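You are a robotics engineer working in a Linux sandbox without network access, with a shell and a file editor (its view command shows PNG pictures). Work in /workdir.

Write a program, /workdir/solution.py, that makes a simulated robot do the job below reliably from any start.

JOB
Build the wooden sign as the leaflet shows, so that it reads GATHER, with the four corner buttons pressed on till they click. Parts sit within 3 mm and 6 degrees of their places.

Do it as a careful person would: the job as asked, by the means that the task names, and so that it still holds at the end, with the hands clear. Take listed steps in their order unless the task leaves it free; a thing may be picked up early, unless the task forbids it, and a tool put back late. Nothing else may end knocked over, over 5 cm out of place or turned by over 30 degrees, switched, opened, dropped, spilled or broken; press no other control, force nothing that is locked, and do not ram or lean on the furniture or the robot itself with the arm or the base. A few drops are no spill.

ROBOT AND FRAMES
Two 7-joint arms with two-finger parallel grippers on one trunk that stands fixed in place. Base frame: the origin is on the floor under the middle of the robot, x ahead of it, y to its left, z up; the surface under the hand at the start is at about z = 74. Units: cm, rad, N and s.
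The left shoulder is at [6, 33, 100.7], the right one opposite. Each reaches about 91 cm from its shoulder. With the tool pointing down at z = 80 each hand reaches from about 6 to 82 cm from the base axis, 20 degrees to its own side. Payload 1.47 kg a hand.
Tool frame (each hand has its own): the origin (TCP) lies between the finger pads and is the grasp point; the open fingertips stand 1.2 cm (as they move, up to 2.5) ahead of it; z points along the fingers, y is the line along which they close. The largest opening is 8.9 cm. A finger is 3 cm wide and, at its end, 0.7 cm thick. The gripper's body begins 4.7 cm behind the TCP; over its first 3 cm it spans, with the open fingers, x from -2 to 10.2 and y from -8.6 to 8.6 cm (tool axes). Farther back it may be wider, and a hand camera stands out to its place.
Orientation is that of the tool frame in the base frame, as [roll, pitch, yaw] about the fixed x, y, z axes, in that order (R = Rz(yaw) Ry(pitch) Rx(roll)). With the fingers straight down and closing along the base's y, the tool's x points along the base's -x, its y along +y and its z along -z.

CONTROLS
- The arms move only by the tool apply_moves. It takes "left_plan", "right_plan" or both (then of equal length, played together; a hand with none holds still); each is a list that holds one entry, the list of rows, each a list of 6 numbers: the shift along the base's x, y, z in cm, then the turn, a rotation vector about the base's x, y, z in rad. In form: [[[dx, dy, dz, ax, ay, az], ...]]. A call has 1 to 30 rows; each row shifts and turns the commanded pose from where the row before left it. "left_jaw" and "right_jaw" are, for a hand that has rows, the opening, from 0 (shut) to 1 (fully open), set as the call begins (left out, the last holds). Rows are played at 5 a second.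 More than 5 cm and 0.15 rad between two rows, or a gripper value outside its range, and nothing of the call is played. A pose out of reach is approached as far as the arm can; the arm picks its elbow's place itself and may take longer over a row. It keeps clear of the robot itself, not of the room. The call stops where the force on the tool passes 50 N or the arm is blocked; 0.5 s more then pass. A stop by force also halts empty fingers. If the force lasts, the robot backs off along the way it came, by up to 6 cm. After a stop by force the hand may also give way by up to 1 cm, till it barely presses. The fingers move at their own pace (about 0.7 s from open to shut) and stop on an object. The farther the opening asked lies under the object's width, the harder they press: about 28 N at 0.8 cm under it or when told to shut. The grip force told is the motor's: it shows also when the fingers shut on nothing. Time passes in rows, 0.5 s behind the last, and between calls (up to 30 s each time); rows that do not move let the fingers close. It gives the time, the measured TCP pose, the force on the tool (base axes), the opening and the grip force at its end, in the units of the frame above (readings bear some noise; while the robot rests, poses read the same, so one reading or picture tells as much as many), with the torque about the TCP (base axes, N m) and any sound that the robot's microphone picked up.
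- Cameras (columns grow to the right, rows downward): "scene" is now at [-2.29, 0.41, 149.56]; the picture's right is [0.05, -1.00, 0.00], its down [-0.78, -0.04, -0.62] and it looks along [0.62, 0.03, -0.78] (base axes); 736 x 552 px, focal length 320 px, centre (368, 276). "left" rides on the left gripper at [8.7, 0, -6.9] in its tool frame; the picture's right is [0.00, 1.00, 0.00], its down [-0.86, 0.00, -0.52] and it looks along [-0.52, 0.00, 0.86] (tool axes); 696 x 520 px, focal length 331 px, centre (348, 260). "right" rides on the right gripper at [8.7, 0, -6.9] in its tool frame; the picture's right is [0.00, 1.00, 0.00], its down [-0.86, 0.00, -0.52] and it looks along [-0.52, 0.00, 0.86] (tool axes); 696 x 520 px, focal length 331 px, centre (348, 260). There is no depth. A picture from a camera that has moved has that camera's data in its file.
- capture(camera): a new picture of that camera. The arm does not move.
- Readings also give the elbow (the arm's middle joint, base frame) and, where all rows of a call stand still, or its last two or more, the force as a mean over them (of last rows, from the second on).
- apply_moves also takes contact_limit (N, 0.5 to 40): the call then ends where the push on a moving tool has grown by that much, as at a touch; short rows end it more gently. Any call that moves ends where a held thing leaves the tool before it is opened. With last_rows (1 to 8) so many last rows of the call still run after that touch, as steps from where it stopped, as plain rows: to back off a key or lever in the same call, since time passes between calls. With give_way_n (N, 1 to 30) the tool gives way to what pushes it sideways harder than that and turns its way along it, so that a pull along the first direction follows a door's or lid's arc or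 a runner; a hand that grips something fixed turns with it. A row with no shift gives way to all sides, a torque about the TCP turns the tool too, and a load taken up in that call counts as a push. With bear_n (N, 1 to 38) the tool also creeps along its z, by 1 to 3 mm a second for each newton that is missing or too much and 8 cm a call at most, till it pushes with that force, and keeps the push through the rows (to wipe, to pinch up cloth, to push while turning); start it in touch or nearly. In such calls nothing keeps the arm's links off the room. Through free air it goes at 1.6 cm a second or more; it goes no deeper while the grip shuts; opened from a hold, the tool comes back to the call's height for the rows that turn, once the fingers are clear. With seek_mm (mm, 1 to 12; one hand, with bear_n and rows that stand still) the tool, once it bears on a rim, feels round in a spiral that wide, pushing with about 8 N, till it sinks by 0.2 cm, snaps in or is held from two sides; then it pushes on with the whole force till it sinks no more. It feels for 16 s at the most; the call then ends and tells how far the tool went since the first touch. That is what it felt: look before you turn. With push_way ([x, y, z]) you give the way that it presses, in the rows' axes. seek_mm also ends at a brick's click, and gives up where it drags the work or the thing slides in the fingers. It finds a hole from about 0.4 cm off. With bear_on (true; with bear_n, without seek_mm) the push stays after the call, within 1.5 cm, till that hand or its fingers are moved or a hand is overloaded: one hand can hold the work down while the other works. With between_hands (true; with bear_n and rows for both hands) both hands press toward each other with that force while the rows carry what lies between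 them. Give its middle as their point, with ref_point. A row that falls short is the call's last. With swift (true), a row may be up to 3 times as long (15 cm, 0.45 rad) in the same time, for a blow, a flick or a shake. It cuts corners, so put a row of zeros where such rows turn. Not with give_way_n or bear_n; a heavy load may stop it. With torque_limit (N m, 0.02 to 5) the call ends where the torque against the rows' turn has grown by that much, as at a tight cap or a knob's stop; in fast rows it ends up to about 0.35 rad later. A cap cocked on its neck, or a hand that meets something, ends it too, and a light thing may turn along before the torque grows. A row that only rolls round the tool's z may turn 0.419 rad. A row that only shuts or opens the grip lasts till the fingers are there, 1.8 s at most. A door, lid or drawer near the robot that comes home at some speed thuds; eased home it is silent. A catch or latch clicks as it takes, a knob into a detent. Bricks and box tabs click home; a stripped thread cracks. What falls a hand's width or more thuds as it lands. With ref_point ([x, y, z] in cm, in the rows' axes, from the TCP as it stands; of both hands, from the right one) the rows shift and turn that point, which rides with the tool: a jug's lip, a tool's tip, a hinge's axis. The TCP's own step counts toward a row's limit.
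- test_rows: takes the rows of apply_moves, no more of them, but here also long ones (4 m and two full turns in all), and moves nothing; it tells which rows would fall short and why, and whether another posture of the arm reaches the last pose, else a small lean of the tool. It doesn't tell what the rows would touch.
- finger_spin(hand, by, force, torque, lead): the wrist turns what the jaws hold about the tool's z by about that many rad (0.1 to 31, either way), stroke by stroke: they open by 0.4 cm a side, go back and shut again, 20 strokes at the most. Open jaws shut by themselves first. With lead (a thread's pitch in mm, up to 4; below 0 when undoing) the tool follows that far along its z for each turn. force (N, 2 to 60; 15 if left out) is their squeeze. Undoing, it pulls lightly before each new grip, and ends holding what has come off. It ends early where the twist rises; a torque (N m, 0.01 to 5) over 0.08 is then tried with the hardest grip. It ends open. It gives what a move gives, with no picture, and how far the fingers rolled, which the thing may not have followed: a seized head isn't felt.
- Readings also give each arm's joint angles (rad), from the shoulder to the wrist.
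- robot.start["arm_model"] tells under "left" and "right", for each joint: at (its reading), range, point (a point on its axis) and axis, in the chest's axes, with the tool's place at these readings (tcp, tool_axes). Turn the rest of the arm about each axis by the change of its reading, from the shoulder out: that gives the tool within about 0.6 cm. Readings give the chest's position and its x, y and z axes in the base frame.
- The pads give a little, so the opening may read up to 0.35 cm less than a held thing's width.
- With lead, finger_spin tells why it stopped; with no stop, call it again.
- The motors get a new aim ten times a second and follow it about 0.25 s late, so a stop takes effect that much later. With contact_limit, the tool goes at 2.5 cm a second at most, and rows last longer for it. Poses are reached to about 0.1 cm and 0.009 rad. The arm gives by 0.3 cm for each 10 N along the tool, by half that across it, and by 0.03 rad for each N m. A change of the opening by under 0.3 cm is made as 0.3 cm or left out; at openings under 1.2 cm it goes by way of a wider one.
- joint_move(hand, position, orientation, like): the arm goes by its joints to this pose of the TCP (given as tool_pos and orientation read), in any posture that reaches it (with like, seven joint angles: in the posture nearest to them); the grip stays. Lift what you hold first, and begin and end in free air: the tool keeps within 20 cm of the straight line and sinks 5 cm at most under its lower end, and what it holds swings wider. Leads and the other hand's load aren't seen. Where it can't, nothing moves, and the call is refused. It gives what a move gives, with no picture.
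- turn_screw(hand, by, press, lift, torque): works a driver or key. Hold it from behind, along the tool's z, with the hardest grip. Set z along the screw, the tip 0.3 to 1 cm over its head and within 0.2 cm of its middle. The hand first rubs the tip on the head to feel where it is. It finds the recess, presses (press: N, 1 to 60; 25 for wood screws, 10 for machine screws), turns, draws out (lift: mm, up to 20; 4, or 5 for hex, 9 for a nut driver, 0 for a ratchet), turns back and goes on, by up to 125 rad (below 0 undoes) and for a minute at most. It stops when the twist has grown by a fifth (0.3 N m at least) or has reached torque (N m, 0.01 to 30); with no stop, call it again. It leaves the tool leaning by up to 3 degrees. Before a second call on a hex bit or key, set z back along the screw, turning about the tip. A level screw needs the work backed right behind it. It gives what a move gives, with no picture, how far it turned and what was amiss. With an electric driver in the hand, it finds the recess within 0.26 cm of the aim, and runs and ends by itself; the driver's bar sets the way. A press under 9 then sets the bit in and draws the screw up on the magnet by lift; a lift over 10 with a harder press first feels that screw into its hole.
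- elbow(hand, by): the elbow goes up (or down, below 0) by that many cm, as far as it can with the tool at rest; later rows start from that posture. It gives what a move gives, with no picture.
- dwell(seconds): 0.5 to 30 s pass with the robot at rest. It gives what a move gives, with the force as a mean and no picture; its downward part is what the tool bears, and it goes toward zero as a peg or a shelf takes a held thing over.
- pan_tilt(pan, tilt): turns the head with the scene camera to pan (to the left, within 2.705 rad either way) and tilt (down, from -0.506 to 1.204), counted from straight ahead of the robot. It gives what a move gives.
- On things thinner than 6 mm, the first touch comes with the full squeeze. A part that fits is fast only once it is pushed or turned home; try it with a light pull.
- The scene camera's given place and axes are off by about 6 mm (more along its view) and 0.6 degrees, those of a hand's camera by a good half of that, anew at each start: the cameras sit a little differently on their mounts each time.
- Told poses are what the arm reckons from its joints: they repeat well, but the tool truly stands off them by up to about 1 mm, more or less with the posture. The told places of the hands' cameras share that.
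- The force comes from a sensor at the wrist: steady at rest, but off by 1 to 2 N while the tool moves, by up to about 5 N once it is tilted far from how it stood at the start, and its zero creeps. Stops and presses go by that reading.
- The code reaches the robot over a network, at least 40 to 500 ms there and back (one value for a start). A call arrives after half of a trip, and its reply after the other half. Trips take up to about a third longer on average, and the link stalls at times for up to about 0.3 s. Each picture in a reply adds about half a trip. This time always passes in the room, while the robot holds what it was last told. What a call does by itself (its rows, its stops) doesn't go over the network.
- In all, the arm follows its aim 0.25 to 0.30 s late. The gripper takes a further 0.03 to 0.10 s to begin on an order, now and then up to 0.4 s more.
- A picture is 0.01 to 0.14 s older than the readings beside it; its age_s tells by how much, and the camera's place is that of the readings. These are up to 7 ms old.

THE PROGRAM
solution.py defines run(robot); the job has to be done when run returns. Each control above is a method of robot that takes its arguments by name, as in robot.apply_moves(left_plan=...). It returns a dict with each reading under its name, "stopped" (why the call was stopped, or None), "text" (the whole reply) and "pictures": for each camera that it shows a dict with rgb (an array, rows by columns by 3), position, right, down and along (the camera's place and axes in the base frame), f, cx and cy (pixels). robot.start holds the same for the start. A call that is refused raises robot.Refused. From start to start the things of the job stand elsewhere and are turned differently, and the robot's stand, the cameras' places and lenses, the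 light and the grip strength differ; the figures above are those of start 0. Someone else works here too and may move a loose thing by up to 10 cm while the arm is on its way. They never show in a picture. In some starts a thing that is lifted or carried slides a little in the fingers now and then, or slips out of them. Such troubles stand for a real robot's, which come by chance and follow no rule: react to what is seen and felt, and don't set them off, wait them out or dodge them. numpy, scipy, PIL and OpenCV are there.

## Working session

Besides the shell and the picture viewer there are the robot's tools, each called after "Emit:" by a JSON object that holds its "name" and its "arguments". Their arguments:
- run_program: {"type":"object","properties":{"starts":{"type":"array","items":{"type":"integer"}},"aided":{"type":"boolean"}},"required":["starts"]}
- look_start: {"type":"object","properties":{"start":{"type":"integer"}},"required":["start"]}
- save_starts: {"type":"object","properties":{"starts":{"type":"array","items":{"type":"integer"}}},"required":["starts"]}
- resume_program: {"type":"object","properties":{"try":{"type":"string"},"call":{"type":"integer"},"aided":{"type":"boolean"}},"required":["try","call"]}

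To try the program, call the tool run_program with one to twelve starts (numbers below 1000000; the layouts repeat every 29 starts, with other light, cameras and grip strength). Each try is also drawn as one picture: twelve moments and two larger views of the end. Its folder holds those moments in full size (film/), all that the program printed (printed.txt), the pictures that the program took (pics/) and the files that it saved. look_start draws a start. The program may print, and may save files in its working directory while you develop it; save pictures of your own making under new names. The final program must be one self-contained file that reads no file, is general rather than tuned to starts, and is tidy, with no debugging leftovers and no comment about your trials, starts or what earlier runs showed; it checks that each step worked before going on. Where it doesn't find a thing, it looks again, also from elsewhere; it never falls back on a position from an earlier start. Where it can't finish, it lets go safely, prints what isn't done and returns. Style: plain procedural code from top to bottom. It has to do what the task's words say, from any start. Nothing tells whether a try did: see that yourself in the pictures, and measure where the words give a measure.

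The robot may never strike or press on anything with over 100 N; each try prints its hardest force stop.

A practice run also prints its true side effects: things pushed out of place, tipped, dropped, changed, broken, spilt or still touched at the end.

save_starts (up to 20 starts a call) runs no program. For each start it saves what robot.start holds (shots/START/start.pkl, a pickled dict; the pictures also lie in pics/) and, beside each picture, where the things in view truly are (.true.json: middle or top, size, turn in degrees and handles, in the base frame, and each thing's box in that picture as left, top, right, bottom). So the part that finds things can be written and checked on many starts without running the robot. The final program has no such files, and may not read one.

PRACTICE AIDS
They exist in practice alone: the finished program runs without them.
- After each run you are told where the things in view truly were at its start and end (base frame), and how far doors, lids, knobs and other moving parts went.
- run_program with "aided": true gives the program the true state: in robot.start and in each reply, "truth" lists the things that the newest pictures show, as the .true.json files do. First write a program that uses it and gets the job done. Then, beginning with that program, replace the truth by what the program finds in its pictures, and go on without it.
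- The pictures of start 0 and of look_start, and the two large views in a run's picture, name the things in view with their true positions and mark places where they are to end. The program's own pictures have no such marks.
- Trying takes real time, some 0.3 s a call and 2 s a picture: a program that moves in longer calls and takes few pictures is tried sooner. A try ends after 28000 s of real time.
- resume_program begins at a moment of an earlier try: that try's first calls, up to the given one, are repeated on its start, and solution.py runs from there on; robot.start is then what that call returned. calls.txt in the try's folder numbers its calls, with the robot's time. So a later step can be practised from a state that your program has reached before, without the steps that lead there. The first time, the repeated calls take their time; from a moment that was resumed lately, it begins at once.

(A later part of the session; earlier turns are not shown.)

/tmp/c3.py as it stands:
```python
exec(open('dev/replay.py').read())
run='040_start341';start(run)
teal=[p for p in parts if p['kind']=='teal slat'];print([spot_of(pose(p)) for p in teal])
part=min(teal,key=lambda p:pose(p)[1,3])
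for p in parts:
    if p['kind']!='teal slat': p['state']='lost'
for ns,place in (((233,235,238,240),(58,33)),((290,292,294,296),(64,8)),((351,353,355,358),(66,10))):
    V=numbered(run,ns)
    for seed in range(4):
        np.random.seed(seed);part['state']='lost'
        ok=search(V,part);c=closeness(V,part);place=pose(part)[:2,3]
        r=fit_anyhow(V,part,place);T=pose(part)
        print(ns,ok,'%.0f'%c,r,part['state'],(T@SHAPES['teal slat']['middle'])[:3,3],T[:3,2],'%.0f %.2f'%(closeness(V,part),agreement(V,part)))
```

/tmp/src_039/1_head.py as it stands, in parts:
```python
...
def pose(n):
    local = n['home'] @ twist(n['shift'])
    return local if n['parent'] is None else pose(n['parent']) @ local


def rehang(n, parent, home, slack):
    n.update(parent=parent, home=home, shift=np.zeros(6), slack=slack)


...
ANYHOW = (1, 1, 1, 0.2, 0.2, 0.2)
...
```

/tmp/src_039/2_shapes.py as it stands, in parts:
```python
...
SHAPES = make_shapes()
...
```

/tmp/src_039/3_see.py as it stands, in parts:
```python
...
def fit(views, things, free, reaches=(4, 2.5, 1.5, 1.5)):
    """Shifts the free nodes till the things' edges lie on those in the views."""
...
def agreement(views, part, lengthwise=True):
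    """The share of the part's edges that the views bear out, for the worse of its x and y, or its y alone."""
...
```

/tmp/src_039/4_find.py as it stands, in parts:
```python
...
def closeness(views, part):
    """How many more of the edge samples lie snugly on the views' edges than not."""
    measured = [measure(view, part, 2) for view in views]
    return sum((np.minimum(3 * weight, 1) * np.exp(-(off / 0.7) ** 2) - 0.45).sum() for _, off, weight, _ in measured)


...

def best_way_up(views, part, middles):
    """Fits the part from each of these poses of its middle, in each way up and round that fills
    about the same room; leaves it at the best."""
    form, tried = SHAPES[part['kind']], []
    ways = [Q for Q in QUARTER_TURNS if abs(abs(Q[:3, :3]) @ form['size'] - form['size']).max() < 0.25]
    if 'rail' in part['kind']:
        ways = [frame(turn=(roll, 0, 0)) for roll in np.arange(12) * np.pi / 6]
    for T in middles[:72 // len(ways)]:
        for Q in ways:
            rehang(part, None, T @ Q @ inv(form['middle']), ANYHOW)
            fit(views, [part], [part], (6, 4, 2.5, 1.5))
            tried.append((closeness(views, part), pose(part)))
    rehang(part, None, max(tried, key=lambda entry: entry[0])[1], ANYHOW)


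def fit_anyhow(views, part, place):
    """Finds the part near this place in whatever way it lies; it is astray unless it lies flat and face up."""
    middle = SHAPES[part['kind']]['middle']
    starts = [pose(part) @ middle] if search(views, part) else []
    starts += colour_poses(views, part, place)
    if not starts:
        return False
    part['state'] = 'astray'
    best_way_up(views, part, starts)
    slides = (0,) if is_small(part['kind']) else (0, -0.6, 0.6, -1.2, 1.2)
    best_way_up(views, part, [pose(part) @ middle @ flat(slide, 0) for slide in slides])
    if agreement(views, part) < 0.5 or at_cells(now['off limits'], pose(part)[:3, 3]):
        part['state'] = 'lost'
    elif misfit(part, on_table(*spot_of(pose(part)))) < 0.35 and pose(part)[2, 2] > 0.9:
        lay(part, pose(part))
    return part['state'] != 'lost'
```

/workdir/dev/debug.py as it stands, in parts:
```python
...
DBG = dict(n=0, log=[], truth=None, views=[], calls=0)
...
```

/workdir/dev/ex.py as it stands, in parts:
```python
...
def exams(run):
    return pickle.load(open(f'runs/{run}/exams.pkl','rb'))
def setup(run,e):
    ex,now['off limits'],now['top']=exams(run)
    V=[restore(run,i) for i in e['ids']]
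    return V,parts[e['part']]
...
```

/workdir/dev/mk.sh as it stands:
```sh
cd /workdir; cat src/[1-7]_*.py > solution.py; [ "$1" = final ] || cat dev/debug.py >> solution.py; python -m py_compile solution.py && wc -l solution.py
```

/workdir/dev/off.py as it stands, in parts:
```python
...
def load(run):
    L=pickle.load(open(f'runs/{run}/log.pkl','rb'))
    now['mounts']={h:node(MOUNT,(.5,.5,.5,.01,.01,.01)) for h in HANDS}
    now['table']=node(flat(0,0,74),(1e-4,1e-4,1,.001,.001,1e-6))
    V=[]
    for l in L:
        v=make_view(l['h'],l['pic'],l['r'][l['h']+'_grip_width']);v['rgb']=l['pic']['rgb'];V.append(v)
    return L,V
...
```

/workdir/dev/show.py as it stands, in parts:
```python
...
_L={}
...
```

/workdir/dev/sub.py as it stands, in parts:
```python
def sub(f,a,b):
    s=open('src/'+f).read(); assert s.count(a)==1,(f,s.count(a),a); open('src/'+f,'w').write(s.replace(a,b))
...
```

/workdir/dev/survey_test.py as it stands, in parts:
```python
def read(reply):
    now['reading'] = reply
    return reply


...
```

```bash
cd /workdir; cat dev/exall.py; echo ------; cat dev/extest.py; echo -----; cat dev/ex.py | head -30; python - <<'E'
import pickle,glob
n=0;k=0
for f in sorted(glob.glob('runs/*/exams.pkl')):
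    e=pickle.load(open(f,'rb'))[0] or []
    n+=len(e);k+=sum(x['truth'] is not None for x in e)
print(n,k)
E
grep -h "EXAMINED .* slat" runs/*/dbg.txt | cut -c1-170 | awk '{$1="";$2="";print}' | tail -40
```

```text
exec(open('dev/ex.py').read())
def truth_of(e,part):
    c=[t for t in e['truth'] or [] if NAMES.get(t['name'])==part['kind']]
    # those not explained by other known parts
    others=[(pose(p)@SHAPES[p['kind']]['middle'])[:3,3] for p in parts if p is not part and p['kind']==part['kind'] and p['state']!='lost']
    c=[t for t in c if all(norm(np.array(t['centre'])-o)>.8 for o in others)]
    return min(c,key=lambda t:norm(np.array(t['centre'][:2])-e['place'])) if c else None
if len(sys.argv)>1 and sys.argv[1]=='list':
  for run in ['017_start%d'%i for i in range(1,7)]:
    for e in exams(run)[0]:
        st=getlog(run)[e['ids'][-1]]['state']; parts[:]=st['parts']; part=parts[e['part']]
        t=truth_of(e,part); m=(e['T']@SHAPES[part['kind']]['middle'])[:3,3]
        print(run[-1],e['ids'][0],part['kind'][:7],'at',e['place'].round(0),'ok' if e['ok'] else '--', t and (t['centre'],t['tilt']), (m.round(1),int(np.degrees(np.arccos(e['T'][2,2].clip(-1,1))))) if e['ok'] else '')
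------
sys_argv=__import__('sys').argv; args=sys_argv[1:]; sys_argv[1:]=[]
exec(open('dev/exall.py').read())
SKIP={'017_start2':range(352,400),'017_start4':range(227,260),'017_start5':range(360,700)}
for a in args:
    run,_,ids=a.partition(':')
    for e in exams(run)[0]:
        if e['ids'][0] in SKIP.get(run,()) or ids and str(e['ids'][0]) not in ids.split(','): continue
        V,part=setup(run,e); t=truth_of(e,part); t0=time.time()
        ok=fit_anyhow(V,part,e['place'])
        m=(pose(part)@SHAPES[part['kind']]['middle'])[:3,3]; tilt=np.degrees(np.arccos(pose(part)[2,2].clip(-1,1)))
        if t is None: tc,tt=((e['T']@SHAPES[part['kind']]['middle'])[:3,3],np.degrees(np.arccos(e['T'][2,2].clip(-1,1)))) if e['ok'] else (np.zeros(3),0)
        else: tc,tt=t['centre'],t['tilt']
        good=ok and norm(m[:2]-tc[:2])<.3 and (abs(tilt-tt)<4 or part['kind']=='teal slat' and abs(180-tilt-tt)<4)
        print(run[-7:],e['ids'][0],part['kind'][:7],'%.1fs'%(time.time()-t0),'%.2f'%agreement(V,part),'good' if good else ('BAD',ok,m.round(1),int(tilt),tc,tt),flush=True)
-----
__name__='x'; exec(open('dev/show.py').read())
import copy
def exams(run):
    return pickle.load(open(f'runs/{run}/exams.pkl','rb'))
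def setup(run,e):
    ex,now['off limits'],now['top']=exams(run)
    V=[restore(run,i) for i in e['ids']]
    return V,parts[e['part']]
def exam_at(run,i): return [e for e in exams(run)[0] if i in e['ids']][0]
375 114
  EXAMINED white slat lost v [20, 21, 22, 23] mid [99.335 2.003 79.438] up [-0.156 0.125 -0.98 ] agree 0.03 []
  EXAMINED white slat lost v [24, 25, 26, 27] mid [97.751 6.244 80.902] up [-0.258 -0.023 -0.966] agree 0.08 []
  EXAMINED white slat lost v [56, 57, 58, 59] mid [95.191 8.227 80.716] up [-0.106 -0.144 -0.984] agree 0.06 []
  EXAMINED white slat lost v [60, 61, 62, 63] mid [98.666 3.652 79.111] up [-0.278 -0.005 -0.96 ] agree 0.09 []
  EXAMINED white slat lost v [64, 65, 66, 67] mid [85.526 8.879 76.939] up [0.99 0.012 0.141] agree 0.12 []
  EXAMINED white slat lost v [96, 97, 98, 99] mid [98.188 5.436 80.25 ] up [-0.171 -0.038 -0.984] agree 0.09 []
  EXAMINED white slat lost v [100, 101, 102, 103] mid [104.753 -3.741 78.198] up [-0.236 -0.034 -0.971] agree 0.03 []
  EXAMINED white slat lost v [104, 105, 106, 107] mid [96.126 10.861 79.7 ] up [-0.03 -0.079 -0.996] agree 0.06 []
  EXAMINED white slat lost v [136, 137, 138, 139] mid [101.335 1.186 79.126] up [-0.16 -0.139 -0.977] agree 0.07 []
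  EXAMINED white slat lost v [140, 141, 142, 143] mid [92.987 7.344 80.852] up [-0.227 -0.006 -0.974] agree 0.09 []
  EXAMINED white slat lost v [144, 145, 146, 147] mid [98.831 -4.269 81.673] up [-0.026 0.935 -0.354] agree 0.03 []
  EXAMINED white slat lost v [176, 177, 178, 179] mid [97.544 4.081 80.646] up [-0.325 0.189 -0.927] agree 0.08 []
  EXAMINED white slat lost v [180, 181, 182, 183] mid [91.93 8.945 80.406] up [-0.472 -0.012 -0.882] agree 0.02 []
  EXAMINED white slat lost v [184, 185, 186, 187] mid [98.017 -9.121 83.303] up [ 0.757 0.634 -0.159] agree 0.14 []
  EXAMINED white slat lost v [44, 45, 46, 47] mid [97.305 -7.042 79.286] up [-0.03 -0.247 -0.968] agree 0.07 []
  EXAMINED white slat lost v [48, 49, 50, 51] mid [99.742 -3.552 78.524] up [ 0.106 -0.304 -0.947] agree 0.05 []
  EXAMINED white slat lost v [52, 53, 54, 55] mid [102.389 -3.195 78.745] up [ 0.664 -0.549 -0.507] agree 0.01 []
  EXAMINED teal slat loose v [51, 52, 53, 54] mid [57.667 31.747 74.469] up [-0.001 0. 1. ] agree 0.94 []
  EXAMINED teal slat astray v [71, 72, 73, 74] mid [59.523 -1.967 75.384] up [ 0.005 -0. 1. ] agree 0.91 []
  EXAMINED teal slat loose v [26, 27, 28, 29] mid [56.802 1.757 74.425] up [0. 0.001 1. ] agree 0.97 []
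  EXAMINED teal slat astray v [72, 73, 74, 75] mid [54.597 7.402 76.408] up [0.194 0.002 0.981] agree 0.80 []
  EXAMINED teal slat loose v [76, 77, 78, 79] mid [63.988 12.012 74.52 ] up [ 0. -0.001 1. ] agree 0.91 []
  EXAMINED white slat loose v [51, 52, 53, 54] mid [61.94 41.52 74.487] up [-0. 0. 1.] agree 0.85 []
  EXAMINED teal slat astray v [78, 79, 80, 81] mid [55.531 21.865 76.482] up [-0.112 0.114 0.987] agree 0.93 []
  EXAMINED teal slat loose v [82, 83, 84, 85] mid [55.982 52.887 74.454] up [ 0. -0.001 1. ] agree 0.97 []
  EXAMINED teal slat loose v [141, 142, 143, 144] mid [68.059 20.979 74.42 ] up [ 0. -0.001 1. ] agree 0.93 []
  EXAMINED teal slat loose v [62, 63, 64, 65] mid [58.546 33.863 74.478] up [-0. -0. 1.] agree 0.97 []
  EXAMINED teal slat astray v [78, 79, 80, 81] mid [54.688 9.167 75.907] up [0.274 0.005 0.962] agree 0.83 []
  EXAMINED teal slat loose v [82, 83, 84, 85] mid [64.019 11.953 74.472] up [-0. -0. 1.] agree 0.96 []
  EXAMINED teal slat loose v [77, 78, 79, 80] mid [60.116 29.412 74.515] up [-0. -0. 1.] agree 0.47 []
  EXAMINED teal slat loose v [91, 92, 93, 94] mid [54.878 36.421 74.515] up [-0. -0. 1.] agree 0.82 []
  EXAMINED teal slat loose v [105, 106, 107, 108] mid [60.179 29.317 74.515] up [-0. -0. 1.] agree 0.74 []
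  EXAMINED teal slat loose v [92, 93, 94, 95] mid [59.621 52.068 74.45 ] up [-0.001 0. 1. ] agree 0.97 []
  EXAMINED teal slat astray v [106, 107, 108, 109] mid [52.198 -1.976 77.502] up [-0.838 -0.317 0.445] agree 0.69 []
  EXAMINED teal slat loose v [110, 111, 112, 113] mid [ 63.973 -49.378 74.463] up [-0.001 0. 1. ] agree 0.98 []
  EXAMINED teal slat loose v [124, 125, 126, 127] mid [ 68.386 -50.9 74.467] up [-0.001 0. 1. ] agree 0.95 []
  EXAMINED teal slat loose v [128, 129, 130, 131] mid [55.129 24.511 74.45 ] up [0. 0.001 1. ] agree 0.76 []
  EXAMINED teal slat loose v [82, 83, 84, 85] mid [57.066 34.593 74.483] up [-0.001 0. 1. ] agree 0.97 []
  EXAMINED white slat loose v [40, 41, 42, 43] mid [65.557 43.28 74.461] up [-0. 0. 1.] agree 0.88 []
  EXAMINED white slat loose v [40, 41, 42, 43] mid [61.94 42.066 74.477] up [-0.001 0. 1. ] agree 0.85 []
```

```bash
cd /workdir; cat dev/show.py | head -30; cat > /tmp/e.py <<'E'
exec(open('dev/sub.py').read())
sub('4_find.py','''            rehang(part, None, T @ Q @ inv(form['middle']), ANYHOW)
            fit(views, [part], [part], (6, 4, 2.5, 1.5))
            tried.append((closeness(views, part), pose(part)))
''','''            if part['kind'] != 'teal slat' or (T @ Q)[2, 2] >= 0:    # a teal slat's two faces are alike
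                rehang(part, None, T @ Q @ inv(form['middle']), ANYHOW)
                fit(views, [part], [part], (6, 4, 2.5, 1.5))
                tried.append((closeness(views, part), pose(part)))
''')
sub('4_find.py','''    best_way_up(views, part, starts)
''','''    best_way_up(views, part, starts)
    fit(views, [part], [part] + views, (2.5, 1.5))
''')
E
python /tmp/e.py; OMP_NUM_THREADS=1 python /tmp/c3.py
```

```text
import sys
sys.path.insert(0,'dev')
exec(open('dev/off.py').read())
_L={}
def getlog(run):
    if run not in _L: _L[run]=pickle.load(open(f'runs/{run}/log.pkl','rb'))
    return _L[run]
def restore(run,i,after=0):
    """view i with the state as it was at view i+after"""
    import copy
    L=getlog(run); l=L[i]; st=copy.deepcopy(L[min(i+after,len(L)-1)]['state'])
    pic=dict(l['pic'],rgb=cv2.imread(f'runs/{run}/v{i:03d}.png')[...,::-1])
    now['mounts']=st['mounts'];now['table']=st['table'];now['table tint']=st['tint'];now['reading']=l['r']
    parts[:]=st['parts']
    v=make_view(l['h'],pic,l['r'][l['h']+'_grip_width']);v['rgb']=pic['rgb'];v['id']=i
    for p in parts:
        if p['state']=='held' and p['parent']['hand']==l['h']: p['parent']=v
    return v
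def crop(v,ps,centre,size,s):
    im=draw(v,ps,s); u=project(v,np.array([centre]))[0]*s
    x0=int(np.clip(u[0]-size/2,0,im.shape[1]-size));y0=int(np.clip(u[1]-size/2,0,im.shape[0]-size))
    return im[y0:y0+size,x0:x0+size]
def sheet(ims,cols):
    ims=list(ims)+[np.zeros_like(ims[0])]*(-len(ims)%cols)
    return np.vstack([np.hstack(ims[i:i+cols]) for i in range(0,len(ims),cols)])
if __name__=='__main__' and len(sys.argv)>2:
    ims=[]
    for a in sys.argv[2:]:
        v=restore(sys.argv[1],int(a.rstrip('r')))
        im=draw(v,[] if a.endswith('r') else [p for p in parts if p['state']!='lost'],1)
[array([58.345, 33.902, -0.01 ]), array([61.913, 58.387,  2.553])]
(233, 235, 238, 240) True 176 True loose [58.468 34.165 74.481] [ 0.003 -0.     1.   ] 270 0.97
(233, 235, 238, 240) True 271 True loose [58.468 34.165 74.481] [ 0.003 -0.     1.   ] 270 0.97
(233, 235, 238, 240) True 271 True loose [58.468 34.165 74.481] [ 0.003 -0.     1.   ] 270 0.97
(233, 235, 238, 240) True 271 True loose [58.468 34.165 74.481] [ 0.003 -0.     1.   ] 270 0.97
(290, 292, 294, 296) True -64 True loose [63.978  3.717 74.462] [ 0.003 -0.     1.   ] 381 0.94
(290, 292, 294, 296) True 378 True loose [63.979  3.714 74.462] [ 0.003 -0.     1.   ] 410 0.96
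(290, 292, 294, 296) True 412 True loose [63.979  3.714 74.462] [ 0.003 -0.     1.   ] 411 0.96
(290, 292, 294, 296) True 412 True loose [63.979  3.714 74.462] [ 0.003 -0.     1.   ] 411 0.96
(351, 353, 355, 358) True 183 True loose [64.92  14.087 74.46 ] [ 0.003 -0.     1.   ] 436 0.92
(351, 353, 355, 358) True 437 True loose [64.92  14.086 74.46 ] [ 0.003 -0.     1.   ] 434 0.92
(351, 353, 355, 358) True 437 True loose [64.92  14.086 74.46 ] [ 0.003 -0.     1.   ] 434 0.92
(351, 353, 355, 358) True 437 True loose [64.92  14.086 74.46 ] [ 0.003 -0.     1.   ] 434 0.92
```

```bash
cd /workdir; cat > dev/exreg.py <<'E'
import sys; half=int(sys.argv[1]); sys.argv=['x']
exec(open('dev/ex.py').read())
NEW=fit_anyhow
old=open('/tmp/src_039/4_find.py').read(); old=old[old.index('def best_way_up'):].replace('best_way_up','bwu_old').replace('def fit_anyhow','def OLD')
exec(old)
cases=[]
for f in sorted(glob.glob('runs/*/exams.pkl')):
    run=f.split('/')[1]
    if int(run[:3])<17: continue
    for e in exams(run)[0] or []:
        cases.append((run,e))
rng=np.random.RandomState(0)
cases=[c for c in cases if c[1]['ok'] or rng.rand()<.45]
n=0;A=[]
for run,e in cases[half::2]:
    res=[]
    try:
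        for f in (OLD,NEW):
            V,part=setup(run,e);np.random.seed(1)
            ok=f(V,part,e['place']);T=pose(part)
            res.append((ok,part['state'],(T@SHAPES[part['kind']]['middle'])[:3,3],T[:3,2],agreement(V,part),T[:3,0]))
    except Exception as x: print(run,e['ids'][0],'ERR',repr(x)[:60]);continue
    a,b=res;n+=1;k=part['kind']
    if a[0]: A.append((a[4],b[4]))
    same=a[0]==b[0] and (not a[0] or a[1]==b[1] and norm(a[2]-b[2])<.25 and (a[3]@b[3]>.99) and (k=='button' or (abs(a[5]@b[5]) if 'rail' in k else a[5]@b[5])>.98))
    if not same:
        tr=[(t['centre'],t['tilt']) for t in e['truth'] or [] if NAMES.get(t['name'])==k and norm(np.array(t['centre'])-b[2])<3]
        print(run,e['ids'][0],k,'|',a[1],a[2].round(1),a[3].round(2),'%.2f'%a[4],'|',b[1],b[2].round(1),b[3].round(2),'%.2f'%b[4],'x.x %.1f'%(a[5]@b[5]),tr,flush=True)
    _L.clear() if len(_L)>2 else 0
print(n,np.mean(A,0))
E
export OMP_NUM_THREADS=1 OPENBLAS_NUM_THREADS=1
python dev/exreg.py 0 > /tmp/a.txt 2>&1 & python dev/exreg.py 1 > /tmp/b.txt 2>&1; wait; cat /tmp/a.txt /tmp/b.txt
```

```text
Still running in the background as job /tmp/bash_jobs.1000/8d900544ca0d (pid 12177).
```

```bash
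sleep 500; cut -c1-200 /tmp/a.txt /tmp/b.txt; ls /tmp/bash_jobs.1000/8d900544ca0d
```

```text
pid
stderr
stdout
waiter
```

```bash
cd /workdir; cut -c1-200 /tmp/a.txt /tmp/b.txt; ls /tmp/bash_jobs.1000/8d900544ca0d; ps aux | grep exreg | grep -v grep | cut -c1-160; diff -r /tmp/src_039 src; cmp solution.py runs/040_start345/solution.py && echo "solution.py is the tested build"
```

```text
pid
stderr
stdout
waiter
diff -r /tmp/src_039/4_find.py src/4_find.py
284,286c284,287
<             rehang(part, None, T @ Q @ inv(form['middle']), ANYHOW)
<             fit(views, [part], [part], (6, 4, 2.5, 1.5))
<             tried.append((closeness(views, part), pose(part)))
---
>             if part['kind'] != 'teal slat' or (T @ Q)[2, 2] >= 0:    # a teal slat's two faces are alike
>                 rehang(part, None, T @ Q @ inv(form['middle']), ANYHOW)
>                 fit(views, [part], [part], (6, 4, 2.5, 1.5))
>                 tried.append((closeness(views, part), pose(part)))
298a300
>     fit(views, [part], [part] + views, (2.5, 1.5))
solution.py is the tested build
```

```bash
cd /workdir; python - <<'E'
import pickle,glob
ok=no=0
for f in sorted(glob.glob('runs/*/exams.pkl')):
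    if int(f.split('/')[1][:3])<17: continue
    for e in pickle.load(open(f,'rb'))[0] or []: ok+=bool(e['ok']);no+=not e['ok']
print(ok,no)
E
for i in $(seq 56); do [ -f /tmp/bash_jobs.1000/8d900544ca0d/rc ] && break; sleep 10; done; cut -c1-200 /tmp/a.txt /tmp/b.txt; ls /tmp/bash_jobs.1000/8d900544ca0d
```

```text
299 76
pid
stderr
stdout
waiter
```

```bash
cat /tmp/bash_jobs.1000/8d900544ca0d/stdout | cut -c1-220
```

```text
166 [0.844 0.872]
165 [0.841 0.865]
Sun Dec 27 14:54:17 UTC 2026
```

```bash
cd /workdir; ls dev/inject.py 2>&1; sh dev/mk.sh final; awk 'length>120' solution.py | wc -l; grep -c "DBG\|pickle" solution.py; cp -r src /tmp/src_041
```

```text
ls: cannot access 'dev/inject.py': No such file or directory
1853 solution.py
0
0
```

Emit:
{"name": "run_program", "arguments": {"starts": [346,347,348,349,350,351,352,370]}}

```text
start 346: the program ran to its end; ended at 1819 s after 923 calls; force stops 0; side effects: none; picture: runs/041_start346/film.png
truly, at the start (base frame, cm): sign backer middle [71.0, 6.6, 76.2], turned -93.0 degrees; teal slat middle [64.9, 28.5, 74.5], turned 176.0 degrees; long frame rail middle [48.3, 7.1, 74.8], turned -85.0 degrees; short frame rail middle [82.6, -2.5, 74.8], turned 177.0 degrees; teal slat middle [70.1, 54.4, 74.5], turned -156.0 degrees; long frame rail middle [54.8, 5.5, 74.8], turned -86.0 degrees; short frame rail middle [92.7, -32.1, 74.8], turned -163.0 degrees; red letter middle [62.7, -33.1, 74.8], turned -27.0 degrees; orange letter middle [54.8, -15.2, 74.8], turned 124.0 degrees; yellow letter middle [73.9, -34.9, 74.8], turned 114.0 degrees; green letter middle [63.8, -41.0, 74.8], turned 103.0 degrees; blue letter middle [78.8, -27.2, 74.8], turned -73.0 degrees; purple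 letter middle [54.8, -34.0, 74.8], turned -90.0 degrees; white slat middle [70.2, 40.5, 74.8], turned -177.0 degrees; gold corner button middle [48.7, -35.4, 74.8], turned 169.0 degrees; gold corner button middle [47.5, -40.7, 74.8], turned -134.0 degrees
truly, at the end (base frame, cm): sign backer middle [60.3, -1.8, 76.2], turned -90.0 degrees; teal slat middle [65.3, -1.8, 75.4], turned 90.0 degrees; long frame rail middle [66.8, -1.8, 76.7], turned -90.0 degrees; short frame rail middle [60.3, -16.8, 76.7], turned -90.0 degrees; teal slat middle [55.3, -1.8, 75.4], turned -90.0 degrees; long frame rail middle [53.8, -1.8, 76.7], turned -90.0 degrees; short frame rail middle [60.2, 13.2, 76.7], turned -90.0 degrees; red letter middle [60.2, 9.7, 76.7], turned -90.0 degrees; orange letter middle [60.3, 5.1, 76.7], turned -90.0 degrees; yellow letter middle [60.3, 0.5, 76.7], turned -90.0 degrees; green letter middle [60.4, -4.0, 76.7], turned -89.0 degrees; blue letter middle [60.4, -8.7, 76.7], turned -90.0 degrees; purple letter middle [60.3, -13.3, 76.7], turned -89.0 degrees; white slat middle [60.3, -1.8, 75.7], turned -90.0 degrees; gold corner button middle [66.9, -16.8, 78.4], turned 149.0 degrees; gold corner button middle [53.7, 13.2, 78.4], turned -134.0 degrees
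The sign is built and reads GATHER.

start 347: the program ran to its end; ended at 1552 s after 875 calls; force stops 0; side effects: none; picture: runs/041_start347/film.png
truly, at the start (base frame, cm): sign backer middle [68.8, 1.1, 76.2], turned -87.0 degrees; teal slat middle [62.0, 24.0, 74.5], turned 6.0 degrees; long frame rail middle [52.7, 1.4, 74.8], turned -91.0 degrees; short frame rail middle [70.1, -20.6, 74.8], turned -84.0 degrees; teal slat middle [69.6, 49.2, 74.5], turned 4.0 degrees; long frame rail middle [57.5, -0.9, 74.8], turned -92.0 degrees; short frame rail middle [72.0, -26.0, 74.8], turned -90.0 degrees; red letter middle [68.6, -47.5, 74.8], turned 9.0 degrees; orange letter middle [57.8, -26.4, 74.8], turned 42.0 degrees; yellow letter middle [88.1, -32.2, 74.8], turned -40.0 degrees; green letter middle [52.2, -36.6, 74.8], turned -101.0 degrees; blue letter middle [68.7, -33.2, 74.8], turned 75.0 degrees; purple letter middle [51.2, -44.7, 74.8], turned -50.0 degrees; white slat middle [76.3, 35.2, 74.8], turned 1.0 degrees; gold corner button middle [58.7, -35.8, 74.8], turned -76.0 degrees; gold corner button middle [69.3, -41.0, 74.8], turned 178.0 degrees
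truly, at the end (base frame, cm): sign backer middle [54.2, -2.1, 76.2], turned -89.0 degrees; teal slat middle [59.2, -2.0, 75.4], turned 91.0 degrees; long frame rail middle [60.7, -2.0, 76.7], turned -89.0 degrees; short frame rail middle [54.0, 12.9, 76.7], turned -89.0 degrees; teal slat middle [49.1, -2.1, 75.4], turned -89.0 degrees; long frame rail middle [47.7, -2.1, 76.7], turned -89.0 degrees; short frame rail middle [54.3, -17.1, 76.7], turned -90.0 degrees; red letter middle [54.0, 9.4, 76.7], turned -89.0 degrees; orange letter middle [54.1, 4.8, 76.7], turned -89.0 degrees; yellow letter middle [54.1, 0.2, 76.7], turned -89.0 degrees; green letter middle [54.2, -4.4, 76.7], turned -89.0 degrees; blue letter middle [54.3, -9.0, 76.7], turned -89.0 degrees; purple letter middle [54.3, -13.6, 76.7], turned -90.0 degrees; white slat middle [54.2, -2.1, 75.7], turned -89.0 degrees; gold corner button middle [60.5, 13.0, 78.4], turned -42.0 degrees; gold corner button middle [47.5, 12.9, 78.4], turned 174.0 degrees
The sign is built and reads GATHER.

start 348: the program ran to its end; ended at 1321 s after 764 calls; force stops 0; side effects: none; picture: runs/041_start348/film.png
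truly, at the start (base frame, cm): sign backer middle [62.8, 1.8, 76.2], turned -90.0 degrees; teal slat middle [57.0, 23.8, 74.5], turned -2.0 degrees; long frame rail middle [45.5, 2.1, 74.8], turned -88.0 degrees; short frame rail middle [75.9, -10.7, 74.8], turned -177.0 degrees; teal slat middle [57.6, 42.1, 74.5], turned 3.0 degrees; long frame rail middle [51.2, -1.5, 74.8], turned -90.0 degrees; short frame rail middle [66.3, -26.9, 74.8], turned -92.0 degrees; red letter middle [50.6, -30.5, 74.8], turned -72.0 degrees; orange letter middle [44.7, -19.5, 74.8], turned -114.0 degrees; yellow letter middle [88.4, -38.4, 74.8], turned 109.0 degrees; green letter middle [67.2, -37.3, 74.8], turned -62.0 degrees; blue letter middle [60.2, -20.8, 74.8], turned -113.0 degrees; purple letter middle [50.2, -43.8, 74.8], turned -147.0 degrees; white slat middle [59.3, 34.4, 74.8], turned -1.0 degrees; gold corner button middle [84.3, -30.0, 74.8], turned 43.0 degrees; gold corner button middle [66.0, -20.1, 74.8], turned -5.0 degrees
truly, at the end (base frame, cm): sign backer middle [58.4, 0.1, 76.2], turned -80.0 degrees; teal slat middle [63.3, 1.0, 75.4], turned 100.0 degrees; long frame rail middle [64.8, 1.2, 76.7], turned 100.0 degrees; short frame rail middle [61.0, -14.7, 76.7], turned 100.0 degrees; teal slat middle [53.5, -0.8, 75.4], turned -80.0 degrees; long frame rail middle [51.9, -1.0, 76.7], turned 100.0 degrees; short frame rail middle [55.7, 14.9, 76.7], turned -80.0 degrees; red letter middle [56.4, 11.4, 76.7], turned -80.0 degrees; orange letter middle [57.2, 6.9, 76.7], turned -79.0 degrees; yellow letter middle [58.0, 2.4, 76.7], turned -80.0 degrees; green letter middle [58.8, -2.1, 76.7], turned -80.0 degrees; blue letter middle [59.6, -6.7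, 76.7], turned -80.0 degrees; purple letter middle [60.4, -11.2, 76.7], turned -80.0 degrees; white slat middle [58.4, 0.1, 75.7], turned -80.0 degrees; gold corner button middle [67.4, -13.6, 78.4], turned -20.0 degrees; gold corner button middle [49.4, 13.7, 78.4], turned -25.0 degrees
The sign is built and reads GATHER.

start 349: the program ran to its end; ended at 1971 s after 995 calls; force stops 0; side effects: none; picture: runs/041_start349/film.png
truly, at the start (base frame, cm): sign backer middle [68.5, 1.2, 76.2], turned 115.0 degrees; teal slat middle [59.8, 23.6, 74.5], turned 0.0 degrees; long frame rail middle [45.4, 1.6, 74.8], turned -96.0 degrees; short frame rail middle [61.8, -21.0, 74.8], turned -83.0 degrees; teal slat middle [58.3, 44.4, 74.5], turned 8.0 degrees; long frame rail middle [51.8, 0.4, 74.8], turned -88.0 degrees; short frame rail middle [77.9, -26.3, 74.8], turned -129.0 degrees; red letter middle [54.2, -29.3, 74.8], turned -84.0 degrees; orange letter middle [49.3, -21.2, 74.8], turned -92.0 degrees; yellow letter middle [61.2, -39.3, 74.8], turned -84.0 degrees; green letter middle [46.3, -38.5, 74.8], turned -7.0 degrees; blue letter middle [47.4, -29.1, 74.8], turned -29.0 degrees; purple letter middle [64.9, -48.3, 74.8], turned 40.0 degrees; white slat middle [64.6, 33.1, 74.8], turned 4.0 degrees; gold corner button middle [60.5, -25.6, 74.8], turned -10.0 degrees; gold corner button middle [83.9, -41.4, 74.8], turned -115.0 degrees
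truly, at the end (base frame, cm): sign backer middle [49.5, -0.2, 76.2], turned 90.0 degrees; teal slat middle [54.5, -0.1, 75.4], turned 90.0 degrees; long frame rail middle [43.0, -0.2, 76.7], turned -90.0 degrees; short frame rail middle [49.5, 14.8, 76.7], turned -90.0 degrees; teal slat middle [44.5, -0.2, 75.4], turned -90.0 degrees; long frame rail middle [56.1, -0.2, 76.7], turned -90.0 degrees; short frame rail middle [49.6, -15.2, 76.7], turned -90.0 degrees; red letter middle [49.5, 11.2, 76.7], turned -90.0 degrees; orange letter middle [49.6, 6.6, 76.7], turned -90.0 degrees; yellow letter middle [49.6, 2.0, 76.7], turned -90.0 degrees; green letter middle [49.6, -2.5, 76.7], turned -90.0 degrees; blue letter middle [49.6, -7.2, 76.7], turned -90.0 degrees; purple letter middle [49.7, -11.7, 76.7], turned -90.0 degrees; white slat middle [49.6, -0.3, 75.7], turned -90.0 degrees; gold corner button middle [43.0, 14.8, 78.4], turned -37.0 degrees; gold corner button middle [56.1, -15.2, 78.4], turned 166.0 degrees
The sign is built and reads GATHER.

start 350: the program ran to its end; ended at 1286 s after 745 calls; force stops 0; side effects: none; picture: runs/041_start350/film.png
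truly, at the start (base frame, cm): sign backer middle [67.6, -4.2, 76.2], turned -91.0 degrees; teal slat middle [63.8, 20.2, 74.5], turned 3.0 degrees; long frame rail middle [47.5, -1.9, 74.8], turned -89.0 degrees; short frame rail middle [69.7, -24.3, 74.8], turned -95.0 degrees; teal slat middle [57.0, 40.9, 74.5], turned -7.0 degrees; long frame rail middle [53.7, -2.5, 74.8], turned -86.0 degrees; short frame rail middle [83.6, -39.1, 74.8], turned 64.0 degrees; red letter middle [52.8, -55.1, 74.8], turned 34.0 degrees; orange letter middle [44.2, -24.7, 74.8], turned 153.0 degrees; yellow letter middle [60.1, -37.4, 74.8], turned -88.0 degrees; green letter middle [69.6, -35.0, 74.8], turned -176.0 degrees; blue letter middle [54.7, -25.4, 74.8], turned 2.0 degrees; purple letter middle [52.0, -31.9, 74.8], turned -78.0 degrees; white slat middle [60.2, 27.9, 74.8], turned 0.0 degrees; gold corner button middle [54.8, -41.3, 74.8], turned 83.0 degrees; gold corner button middle [49.1, -42.9, 74.8], turned -120.0 degrees
truly, at the end (base frame, cm): sign backer middle [58.2, -4.0, 76.2], turned -90.0 degrees; teal slat middle [63.2, -4.0, 75.4], turned 90.0 degrees; long frame rail middle [51.7, -3.9, 76.7], turned -90.0 degrees; short frame rail middle [58.2, 11.0, 76.7], turned -90.0 degrees; teal slat middle [53.2, -3.9, 75.4], turned -90.0 degrees; long frame rail middle [64.7, -4.0, 76.7], turned 90.0 degrees; short frame rail middle [58.1, -19.0, 76.7], turned 90.0 degrees; red letter middle [58.2, 7.4, 76.7], turned -90.0 degrees; orange letter middle [58.2, 2.8, 76.7], turned -90.0 degrees; yellow letter middle [58.2, -1.7, 76.7], turned -90.0 degrees; green letter middle [58.2, -6.3, 76.7], turned -90.0 degrees; blue letter middle [58.2, -10.9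, 76.7], turned -90.0 degrees; purple letter middle [58.2, -15.6, 76.7], turned -90.0 degrees; white slat middle [58.2, -4.0, 75.7], turned -90.0 degrees; gold corner button middle [51.7, 11.0, 78.4], turned 116.0 degrees; gold corner button middle [51.6, -19.0, 78.4], turned -99.0 degrees
The sign is built and reads GATHER.

start 351: the program ran to its end; ended at 2009 s after 1095 calls; force stops 0; side effects: none; picture: runs/041_start351/film.png
truly, at the start (base frame, cm): sign backer middle [67.2, 10.5, 76.2], turned 70.0 degrees; teal slat middle [57.0, 34.9, 74.5], turned -2.0 degrees; long frame rail middle [45.2, 13.2, 74.8], turned -87.0 degrees; short frame rail middle [73.6, -11.3, 74.8], turned -81.0 degrees; teal slat middle [66.0, 59.5, 74.5], turned -10.0 degrees; long frame rail middle [51.3, 10.9, 74.8], turned -89.0 degrees; short frame rail middle [59.9, -17.9, 74.8], turned 90.0 degrees; red letter middle [78.8, -25.2, 74.8], turned 23.0 degrees; orange letter middle [43.6, -8.0, 74.8], turned 71.0 degrees; yellow letter middle [75.7, -33.8, 74.8], turned 99.0 degrees; green letter middle [52.6, -32.7, 74.8], turned -66.0 degrees; blue letter middle [54.2, -11.5, 74.8], turned -81.0 degrees; purple letter middle [63.4, -26.7, 74.8], turned 19.0 degrees; white slat middle [65.0, 43.8, 74.8], turned -6.0 degrees; gold corner button middle [47.6, -15.2, 74.8], turned -144.0 degrees; gold corner button middle [55.9, -23.2, 74.8], turned 17.0 degrees
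truly, at the end (base frame, cm): sign backer middle [56.3, 4.2, 76.2], turned 90.0 degrees; teal slat middle [51.3, 4.2, 75.4], turned -90.0 degrees; long frame rail middle [62.8, 4.2, 76.7], turned 90.0 degrees; short frame rail middle [56.3, 19.2, 76.7], turned -90.0 degrees; teal slat middle [61.3, 4.2, 75.4], turned 90.0 degrees; long frame rail middle [49.7, 4.2, 76.7], turned -90.0 degrees; short frame rail middle [56.3, -10.8, 76.7], turned 90.0 degrees; red letter middle [56.3, 15.6, 76.7], turned -90.0 degrees; orange letter middle [56.3, 11.1, 76.7], turned -90.0 degrees; yellow letter middle [56.2, 6.5, 76.7], turned -90.0 degrees; green letter middle [56.3, 1.9, 76.7], turned -90.0 degrees; blue letter middle [56.3, -2.7, 76.7], turned -90.0 degrees; purple letter middle [56.3, -7.4, 76.7], turned -89.0 degrees; white slat middle [56.3, 4.1, 75.7], turned -90.0 degrees; gold corner button middle [62.8, 19.2, 78.4], turned -148.0 degrees; gold corner button middle [62.7, -10.8, 78.4], turned 8.0 degrees
The sign is built and reads GATHER.

start 352: the program ran to its end; ended at 1676 s after 1022 calls; force stops 0; side effects: none; picture: runs/041_start352/film.png
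truly, at the start (base frame, cm): sign backer middle [65.0, 17.4, 76.2], turned -100.0 degrees; teal slat middle [59.2, 39.4, 74.5], turned 3.0 degrees; long frame rail middle [45.8, 16.7, 74.8], turned 81.0 degrees; short frame rail middle [66.5, -5.3, 74.8], turned -89.0 degrees; teal slat middle [60.4, 65.4, 74.5], turned 164.0 degrees; long frame rail middle [51.7, 16.0, 74.8], turned -90.0 degrees; short frame rail middle [71.1, -11.1, 74.8], turned -91.0 degrees; red letter middle [83.5, -30.0, 74.8], turned -18.0 degrees; orange letter middle [44.0, -21.9, 74.8], turned -97.0 degrees; yellow letter middle [53.0, -25.8, 74.8], turned -178.0 degrees; green letter middle [58.5, -13.0, 74.8], turned 55.0 degrees; blue letter middle [67.8, -15.9, 74.8], turned 89.0 degrees; purple letter middle [51.1, -4.6, 74.8], turned 9.0 degrees; white slat middle [66.3, 48.9, 74.8], turned 8.0 degrees; gold corner button middle [86.1, -20.6, 74.8], turned -72.0 degrees; gold corner button middle [73.5, -20.4, 74.8], turned 0.0 degrees
truly, at the end (base frame, cm): sign backer middle [49.2, 2.3, 76.2], turned -89.0 degrees; teal slat middle [44.2, 2.2, 75.4], turned -89.0 degrees; long frame rail middle [55.7, 2.4, 76.7], turned 91.0 degrees; short frame rail middle [48.9, 17.3, 76.7], turned -89.0 degrees; teal slat middle [54.3, 2.4, 75.4], turned 91.0 degrees; long frame rail middle [42.8, 2.2, 76.7], turned -89.0 degrees; short frame rail middle [49.6, -12.7, 76.7], turned -89.0 degrees; red letter middle [49.0, 13.8, 76.7], turned -89.0 degrees; orange letter middle [49.1, 9.2, 76.7], turned -89.0 degrees; yellow letter middle [49.2, 4.6, 76.7], turned -89.0 degrees; green letter middle [49.3, 0.0, 76.7], turned -89.0 degrees; blue letter middle [49.4, -4.6, 76.7], turned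 -89.0 degrees; purple letter middle [49.5, -9.2, 76.7], turned -89.0 degrees; white slat middle [49.2, 2.3, 75.7], turned -89.0 degrees; gold corner button middle [56.1, -12.6, 78.4], turned -138.0 degrees; gold corner button middle [55.4, 17.4, 78.4], turned 39.0 degrees
The sign is built and reads GATHER.

start 370: the program ran to its end; ended at 1482 s after 858 calls; force stops 0; side effects: none; picture: runs/041_start370/film.png
truly, at the start (base frame, cm): sign backer middle [64.8, 11.5, 76.2], turned -93.0 degrees; teal slat middle [58.4, 33.9, 74.5], turned -1.0 degrees; long frame rail middle [45.6, 8.8, 74.8], turned -88.0 degrees; short frame rail middle [78.3, -12.7, 74.8], turned 172.0 degrees; teal slat middle [62.0, 58.4, 74.5], turned 146.0 degrees; long frame rail middle [52.6, 10.3, 74.8], turned -86.0 degrees; short frame rail middle [59.1, -16.3, 74.8], turned -98.0 degrees; red letter middle [44.2, -22.3, 74.8], turned 2.0 degrees; orange letter middle [45.5, -15.5, 74.8], turned -87.0 degrees; yellow letter middle [52.2, -29.5, 74.8], turned 107.0 degrees; green letter middle [87.8, -35.0, 74.8], turned 180.0 degrees; blue letter middle [63.8, -36.4, 74.8], turned -131.0 degrees; purple letter middle [71.4, -14.8, 74.8], turned 55.0 degrees; white slat middle [62.0, 41.4, 74.8], turned 0.0 degrees; gold corner button middle [82.2, 15.1, 74.8], turned -70.0 degrees; gold corner button middle [70.9, -23.3, 74.8], turned 130.0 degrees
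truly, at the end (base frame, cm): sign backer middle [49.4, 5.8, 76.2], turned -89.0 degrees; teal slat middle [54.4, 5.8, 75.4], turned 91.0 degrees; long frame rail middle [42.8, 5.7, 76.7], turned -89.0 degrees; short frame rail middle [49.5, -9.2, 76.7], turned 91.0 degrees; teal slat middle [44.4, 5.7, 75.4], turned -89.0 degrees; long frame rail middle [55.9, 5.8, 76.7], turned -89.0 degrees; short frame rail middle [49.2, 20.8, 76.7], turned -89.0 degrees; red letter middle [49.2, 17.3, 76.7], turned -89.0 degrees; orange letter middle [49.3, 12.7, 76.7], turned -89.0 degrees; yellow letter middle [49.4, 8.0, 76.7], turned -89.0 degrees; green letter middle [49.5, 3.4, 76.7], turned -89.0 degrees; blue letter middle [49.5, -1.1, 76.7], turned -89.0 degrees; purple letter middle [49.5, -5.7, 76.7], turned -89.0 degrees; white slat middle [49.4, 5.7, 75.7], turned -89.0 degrees; gold corner button middle [56.0, -9.2, 78.4], turned -156.0 degrees; gold corner button middle [55.7, 20.8, 78.4], turned -148.0 degrees
The sign is built and reads GATHER.
```

Emit:
{"name": "run_program", "arguments": {"starts": [353,354,355,444]}}

```text
start 353: the program ran to its end; ended at 1548 s after 894 calls; force stops 0; side effects: none; picture: runs/042_start353/film.png
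truly, at the start (base frame, cm): sign backer middle [66.2, -1.4, 76.2], turned -92.0 degrees; teal slat middle [60.2, 24.5, 74.5], turned 0.0 degrees; long frame rail middle [43.8, 4.4, 74.8], turned -92.0 degrees; short frame rail middle [65.5, -21.3, 74.8], turned -89.0 degrees; teal slat middle [70.5, 48.2, 74.5], turned 169.0 degrees; long frame rail middle [52.9, 4.1, 74.8], turned 80.0 degrees; short frame rail middle [55.1, -49.1, 74.8], turned -4.0 degrees; red letter middle [54.5, -28.0, 74.8], turned 35.0 degrees; orange letter middle [67.7, -31.1, 74.8], turned -124.0 degrees; yellow letter middle [65.1, -45.9, 74.8], turned -82.0 degrees; green letter middle [47.6, -42.9, 74.8], turned -40.0 degrees; blue letter middle [78.4, -19.3, 74.8], turned -6.0 degrees; purple letter middle [88.4, -31.3, 74.8], turned -108.0 degrees; white slat middle [60.9, 32.0, 74.8], turned 0.0 degrees; gold corner button middle [82.4, -31.4, 74.8], turned 141.0 degrees; gold corner button middle [45.8, -26.5, 74.8], turned 146.0 degrees
truly, at the end (base frame, cm): sign backer middle [55.0, -2.2, 76.2], turned -90.0 degrees; teal slat middle [60.0, -2.1, 75.4], turned 90.0 degrees; long frame rail middle [61.6, -2.1, 76.7], turned 90.0 degrees; short frame rail middle [55.1, -17.2, 76.7], turned -90.0 degrees; teal slat middle [50.0, -2.2, 75.4], turned -90.0 degrees; long frame rail middle [48.5, -2.2, 76.7], turned -90.0 degrees; short frame rail middle [55.0, 12.8, 76.7], turned -90.0 degrees; red letter middle [54.9, 9.3, 76.7], turned -90.0 degrees; orange letter middle [55.0, 4.7, 76.7], turned -90.0 degrees; yellow letter middle [55.0, 0.1, 76.7], turned -90.0 degrees; green letter middle [55.1, -4.5, 76.7], turned -90.0 degrees; blue letter middle [55.1, -9.1,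 76.7], turned -90.0 degrees; purple letter middle [55.1, -13.7, 76.7], turned -89.0 degrees; white slat middle [55.1, -2.2, 75.7], turned -90.0 degrees; gold corner button middle [61.6, -17.1, 78.4], turned 94.0 degrees; gold corner button middle [48.6, -17.2, 78.4], turned -69.0 degrees
The sign is built and reads GATHER.

start 354: the program ran to its end; ended at 1304 s after 782 calls; force stops 0; side effects: none; picture: runs/042_start354/film.png
truly, at the start (base frame, cm): sign backer middle [66.3, 7.3, 76.2], turned -80.0 degrees; teal slat middle [58.5, 28.8, 74.5], turned 1.0 degrees; long frame rail middle [44.4, 6.9, 74.8], turned -95.0 degrees; short frame rail middle [88.0, -26.0, 74.8], turned 172.0 degrees; teal slat middle [69.0, 50.4, 74.5], turned -4.0 degrees; long frame rail middle [50.4, 6.3, 74.8], turned -86.0 degrees; short frame rail middle [71.1, -15.1, 74.8], turned -79.0 degrees; red letter middle [49.9, -17.3, 74.8], turned 133.0 degrees; orange letter middle [45.1, -45.4, 74.8], turned -166.0 degrees; yellow letter middle [77.6, -28.2, 74.8], turned 99.0 degrees; green letter middle [56.7, -44.3, 74.8], turned 62.0 degrees; blue letter middle [44.2, -26.0, 74.8], turned 108.0 degrees; purple letter middle [62.6, -31.0, 74.8], turned -11.0 degrees; white slat middle [64.8, 37.1, 74.8], turned 177.0 degrees; gold corner button middle [70.7, -38.2, 74.8], turned -1.0 degrees; gold corner button middle [53.7, -30.8, 74.8], turned 97.0 degrees
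truly, at the end (base frame, cm): sign backer middle [49.2, 3.9, 76.2], turned -89.0 degrees; teal slat middle [54.2, 4.0, 75.4], turned 91.0 degrees; long frame rail middle [55.7, 4.1, 76.7], turned -89.0 degrees; short frame rail middle [49.5, -11.1, 76.7], turned 91.0 degrees; teal slat middle [44.2, 3.9, 75.4], turned -89.0 degrees; long frame rail middle [42.7, 3.8, 76.7], turned -89.0 degrees; short frame rail middle [48.9, 18.9, 76.7], turned -89.0 degrees; red letter middle [49.0, 15.4, 76.7], turned -89.0 degrees; orange letter middle [49.1, 10.8, 76.7], turned -89.0 degrees; yellow letter middle [49.1, 6.2, 76.7], turned -89.0 degrees; green letter middle [49.2, 1.6, 76.7], turned -89.0 degrees; blue letter middle [49.3, -3.0, 76.7], turned -89.0 degrees; purple letter middle [49.4, -7.6, 76.7], turned -89.0 degrees; white slat middle [49.2, 3.9, 75.7], turned -89.0 degrees; gold corner button middle [56.0, -10.9, 78.4], turned -43.0 degrees; gold corner button middle [55.4, 19.1, 78.4], turned 148.0 degrees
The sign is built and reads GATHER.

start 355: the program ran to its end; ended at 1250 s after 804 calls; force stops 0; side effects: none; picture: runs/042_start355/film.png
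truly, at the start (base frame, cm): sign backer middle [68.7, 7.6, 76.2], turned -101.0 degrees; teal slat middle [57.9, 29.8, 74.5], turned 0.0 degrees; long frame rail middle [45.8, 9.0, 74.8], turned -94.0 degrees; short frame rail middle [72.6, -14.4, 74.8], turned 73.0 degrees; teal slat middle [66.6, 49.9, 74.5], turned 17.0 degrees; long frame rail middle [53.1, 9.6, 74.8], turned -83.0 degrees; short frame rail middle [67.3, -21.9, 74.8], turned -90.0 degrees; red letter middle [48.2, -24.4, 74.8], turned -109.0 degrees; orange letter middle [55.0, -18.5, 74.8], turned 84.0 degrees; yellow letter middle [58.0, -27.8, 74.8], turned 155.0 degrees; green letter middle [50.8, -47.7, 74.8], turned 106.0 degrees; blue letter middle [75.4, -29.9, 74.8], turned -76.0 degrees; purple letter middle [48.8, -12.1, 74.8], turned -93.0 degrees; white slat middle [59.2, 37.6, 74.8], turned 4.0 degrees; gold corner button middle [61.4, -37.3, 74.8], turned -79.0 degrees; gold corner button middle [65.9, -30.8, 74.8], turned 153.0 degrees
truly, at the end (base frame, cm): sign backer middle [59.1, -2.0, 76.2], turned -79.0 degrees; teal slat middle [64.1, -1.1, 75.4], turned 101.0 degrees; long frame rail middle [52.7, -3.2, 76.7], turned 101.0 degrees; short frame rail middle [56.3, 12.7, 76.7], turned 101.0 degrees; teal slat middle [54.2, -2.9, 75.4], turned -79.0 degrees; long frame rail middle [65.5, -0.8, 76.7], turned -79.0 degrees; short frame rail middle [61.9, -16.7, 76.7], turned -79.0 degrees; red letter middle [57.0, 9.3, 76.7], turned -80.0 degrees; orange letter middle [57.8, 4.7, 76.7], turned -79.0 degrees; yellow letter middle [58.7, 0.2, 76.7], turned -79.0 degrees; green letter middle [59.5, -4.3, 76.7], turned -79.0 degrees; blue letter middle [60.4, -8.8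, 76.7], turned -79.0 degrees; purple letter middle [61.3, -13.3, 76.7], turned -79.0 degrees; white slat middle [59.2, -2.0, 75.7], turned -79.0 degrees; gold corner button middle [55.5, -18.0, 78.4], turned -73.0 degrees; gold corner button middle [50.0, 11.5, 78.4], turned 164.0 degrees
The sign is built and reads GATHER.

start 444: the program ran to its end; ended at 1579 s after 868 calls; force stops 0; side effects: none; picture: runs/042_start444/film.png
truly, at the start (base frame, cm): sign backer middle [76.8, 11.3, 76.2], turned -91.0 degrees; teal slat middle [69.5, 33.6, 74.5], turned 5.0 degrees; long frame rail middle [49.8, 2.9, 74.8], turned -88.0 degrees; short frame rail middle [71.6, -9.3, 74.8], turned -91.0 degrees; teal slat middle [60.6, 59.3, 74.5], turned -36.0 degrees; long frame rail middle [56.9, 10.6, 74.8], turned -98.0 degrees; short frame rail middle [83.0, -20.3, 74.8], turned -162.0 degrees; red letter middle [59.3, -19.4, 74.8], turned -34.0 degrees; orange letter middle [57.3, -11.3, 74.8], turned 169.0 degrees; yellow letter middle [67.4, -15.7, 74.8], turned -93.0 degrees; green letter middle [68.9, -27.3, 74.8], turned -82.0 degrees; blue letter middle [77.4, -34.9, 74.8], turned 59.0 degrees; purple letter middle [54.2, -34.8, 74.8], turned -72.0 degrees; white slat middle [64.7, 43.7, 74.8], turned -180.0 degrees; gold corner button middle [58.1, -25.8, 74.8], turned -18.0 degrees; gold corner button middle [45.4, -4.8, 74.8], turned -92.0 degrees
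truly, at the end (base frame, cm): sign backer middle [56.1, -6.0, 76.2], turned -81.0 degrees; teal slat middle [51.2, -6.8, 75.4], turned -81.0 degrees; long frame rail middle [49.7, -7.1, 76.7], turned 100.0 degrees; short frame rail middle [53.7, 8.8, 76.7], turned -81.0 degrees; teal slat middle [61.1, -5.2, 75.4], turned 100.0 degrees; long frame rail middle [62.6, -4.9, 76.7], turned -80.0 degrees; short frame rail middle [58.6, -20.8, 76.7], turned -81.0 degrees; red letter middle [54.3, 5.2, 76.7], turned -80.0 degrees; orange letter middle [55.0, 0.7, 76.7], turned -80.0 degrees; yellow letter middle [55.7, -3.8, 76.7], turned -80.0 degrees; green letter middle [56.5, -8.4, 76.7], turned -80.0 degrees; blue letter middle [57.3, -12.8, 76.7], turned -80.0 degrees; purple letter middle [58.1, -17.4, 76.7], turned -80.0 degrees; white slat middle [56.2, -6.1, 75.7], turned -80.0 degrees; gold corner button middle [47.3, 7.7, 78.4], turned 0.0 degrees; gold corner button middle [65.0, -19.8, 78.4], turned -141.0 degrees
The sign is built and reads GATHER.
```

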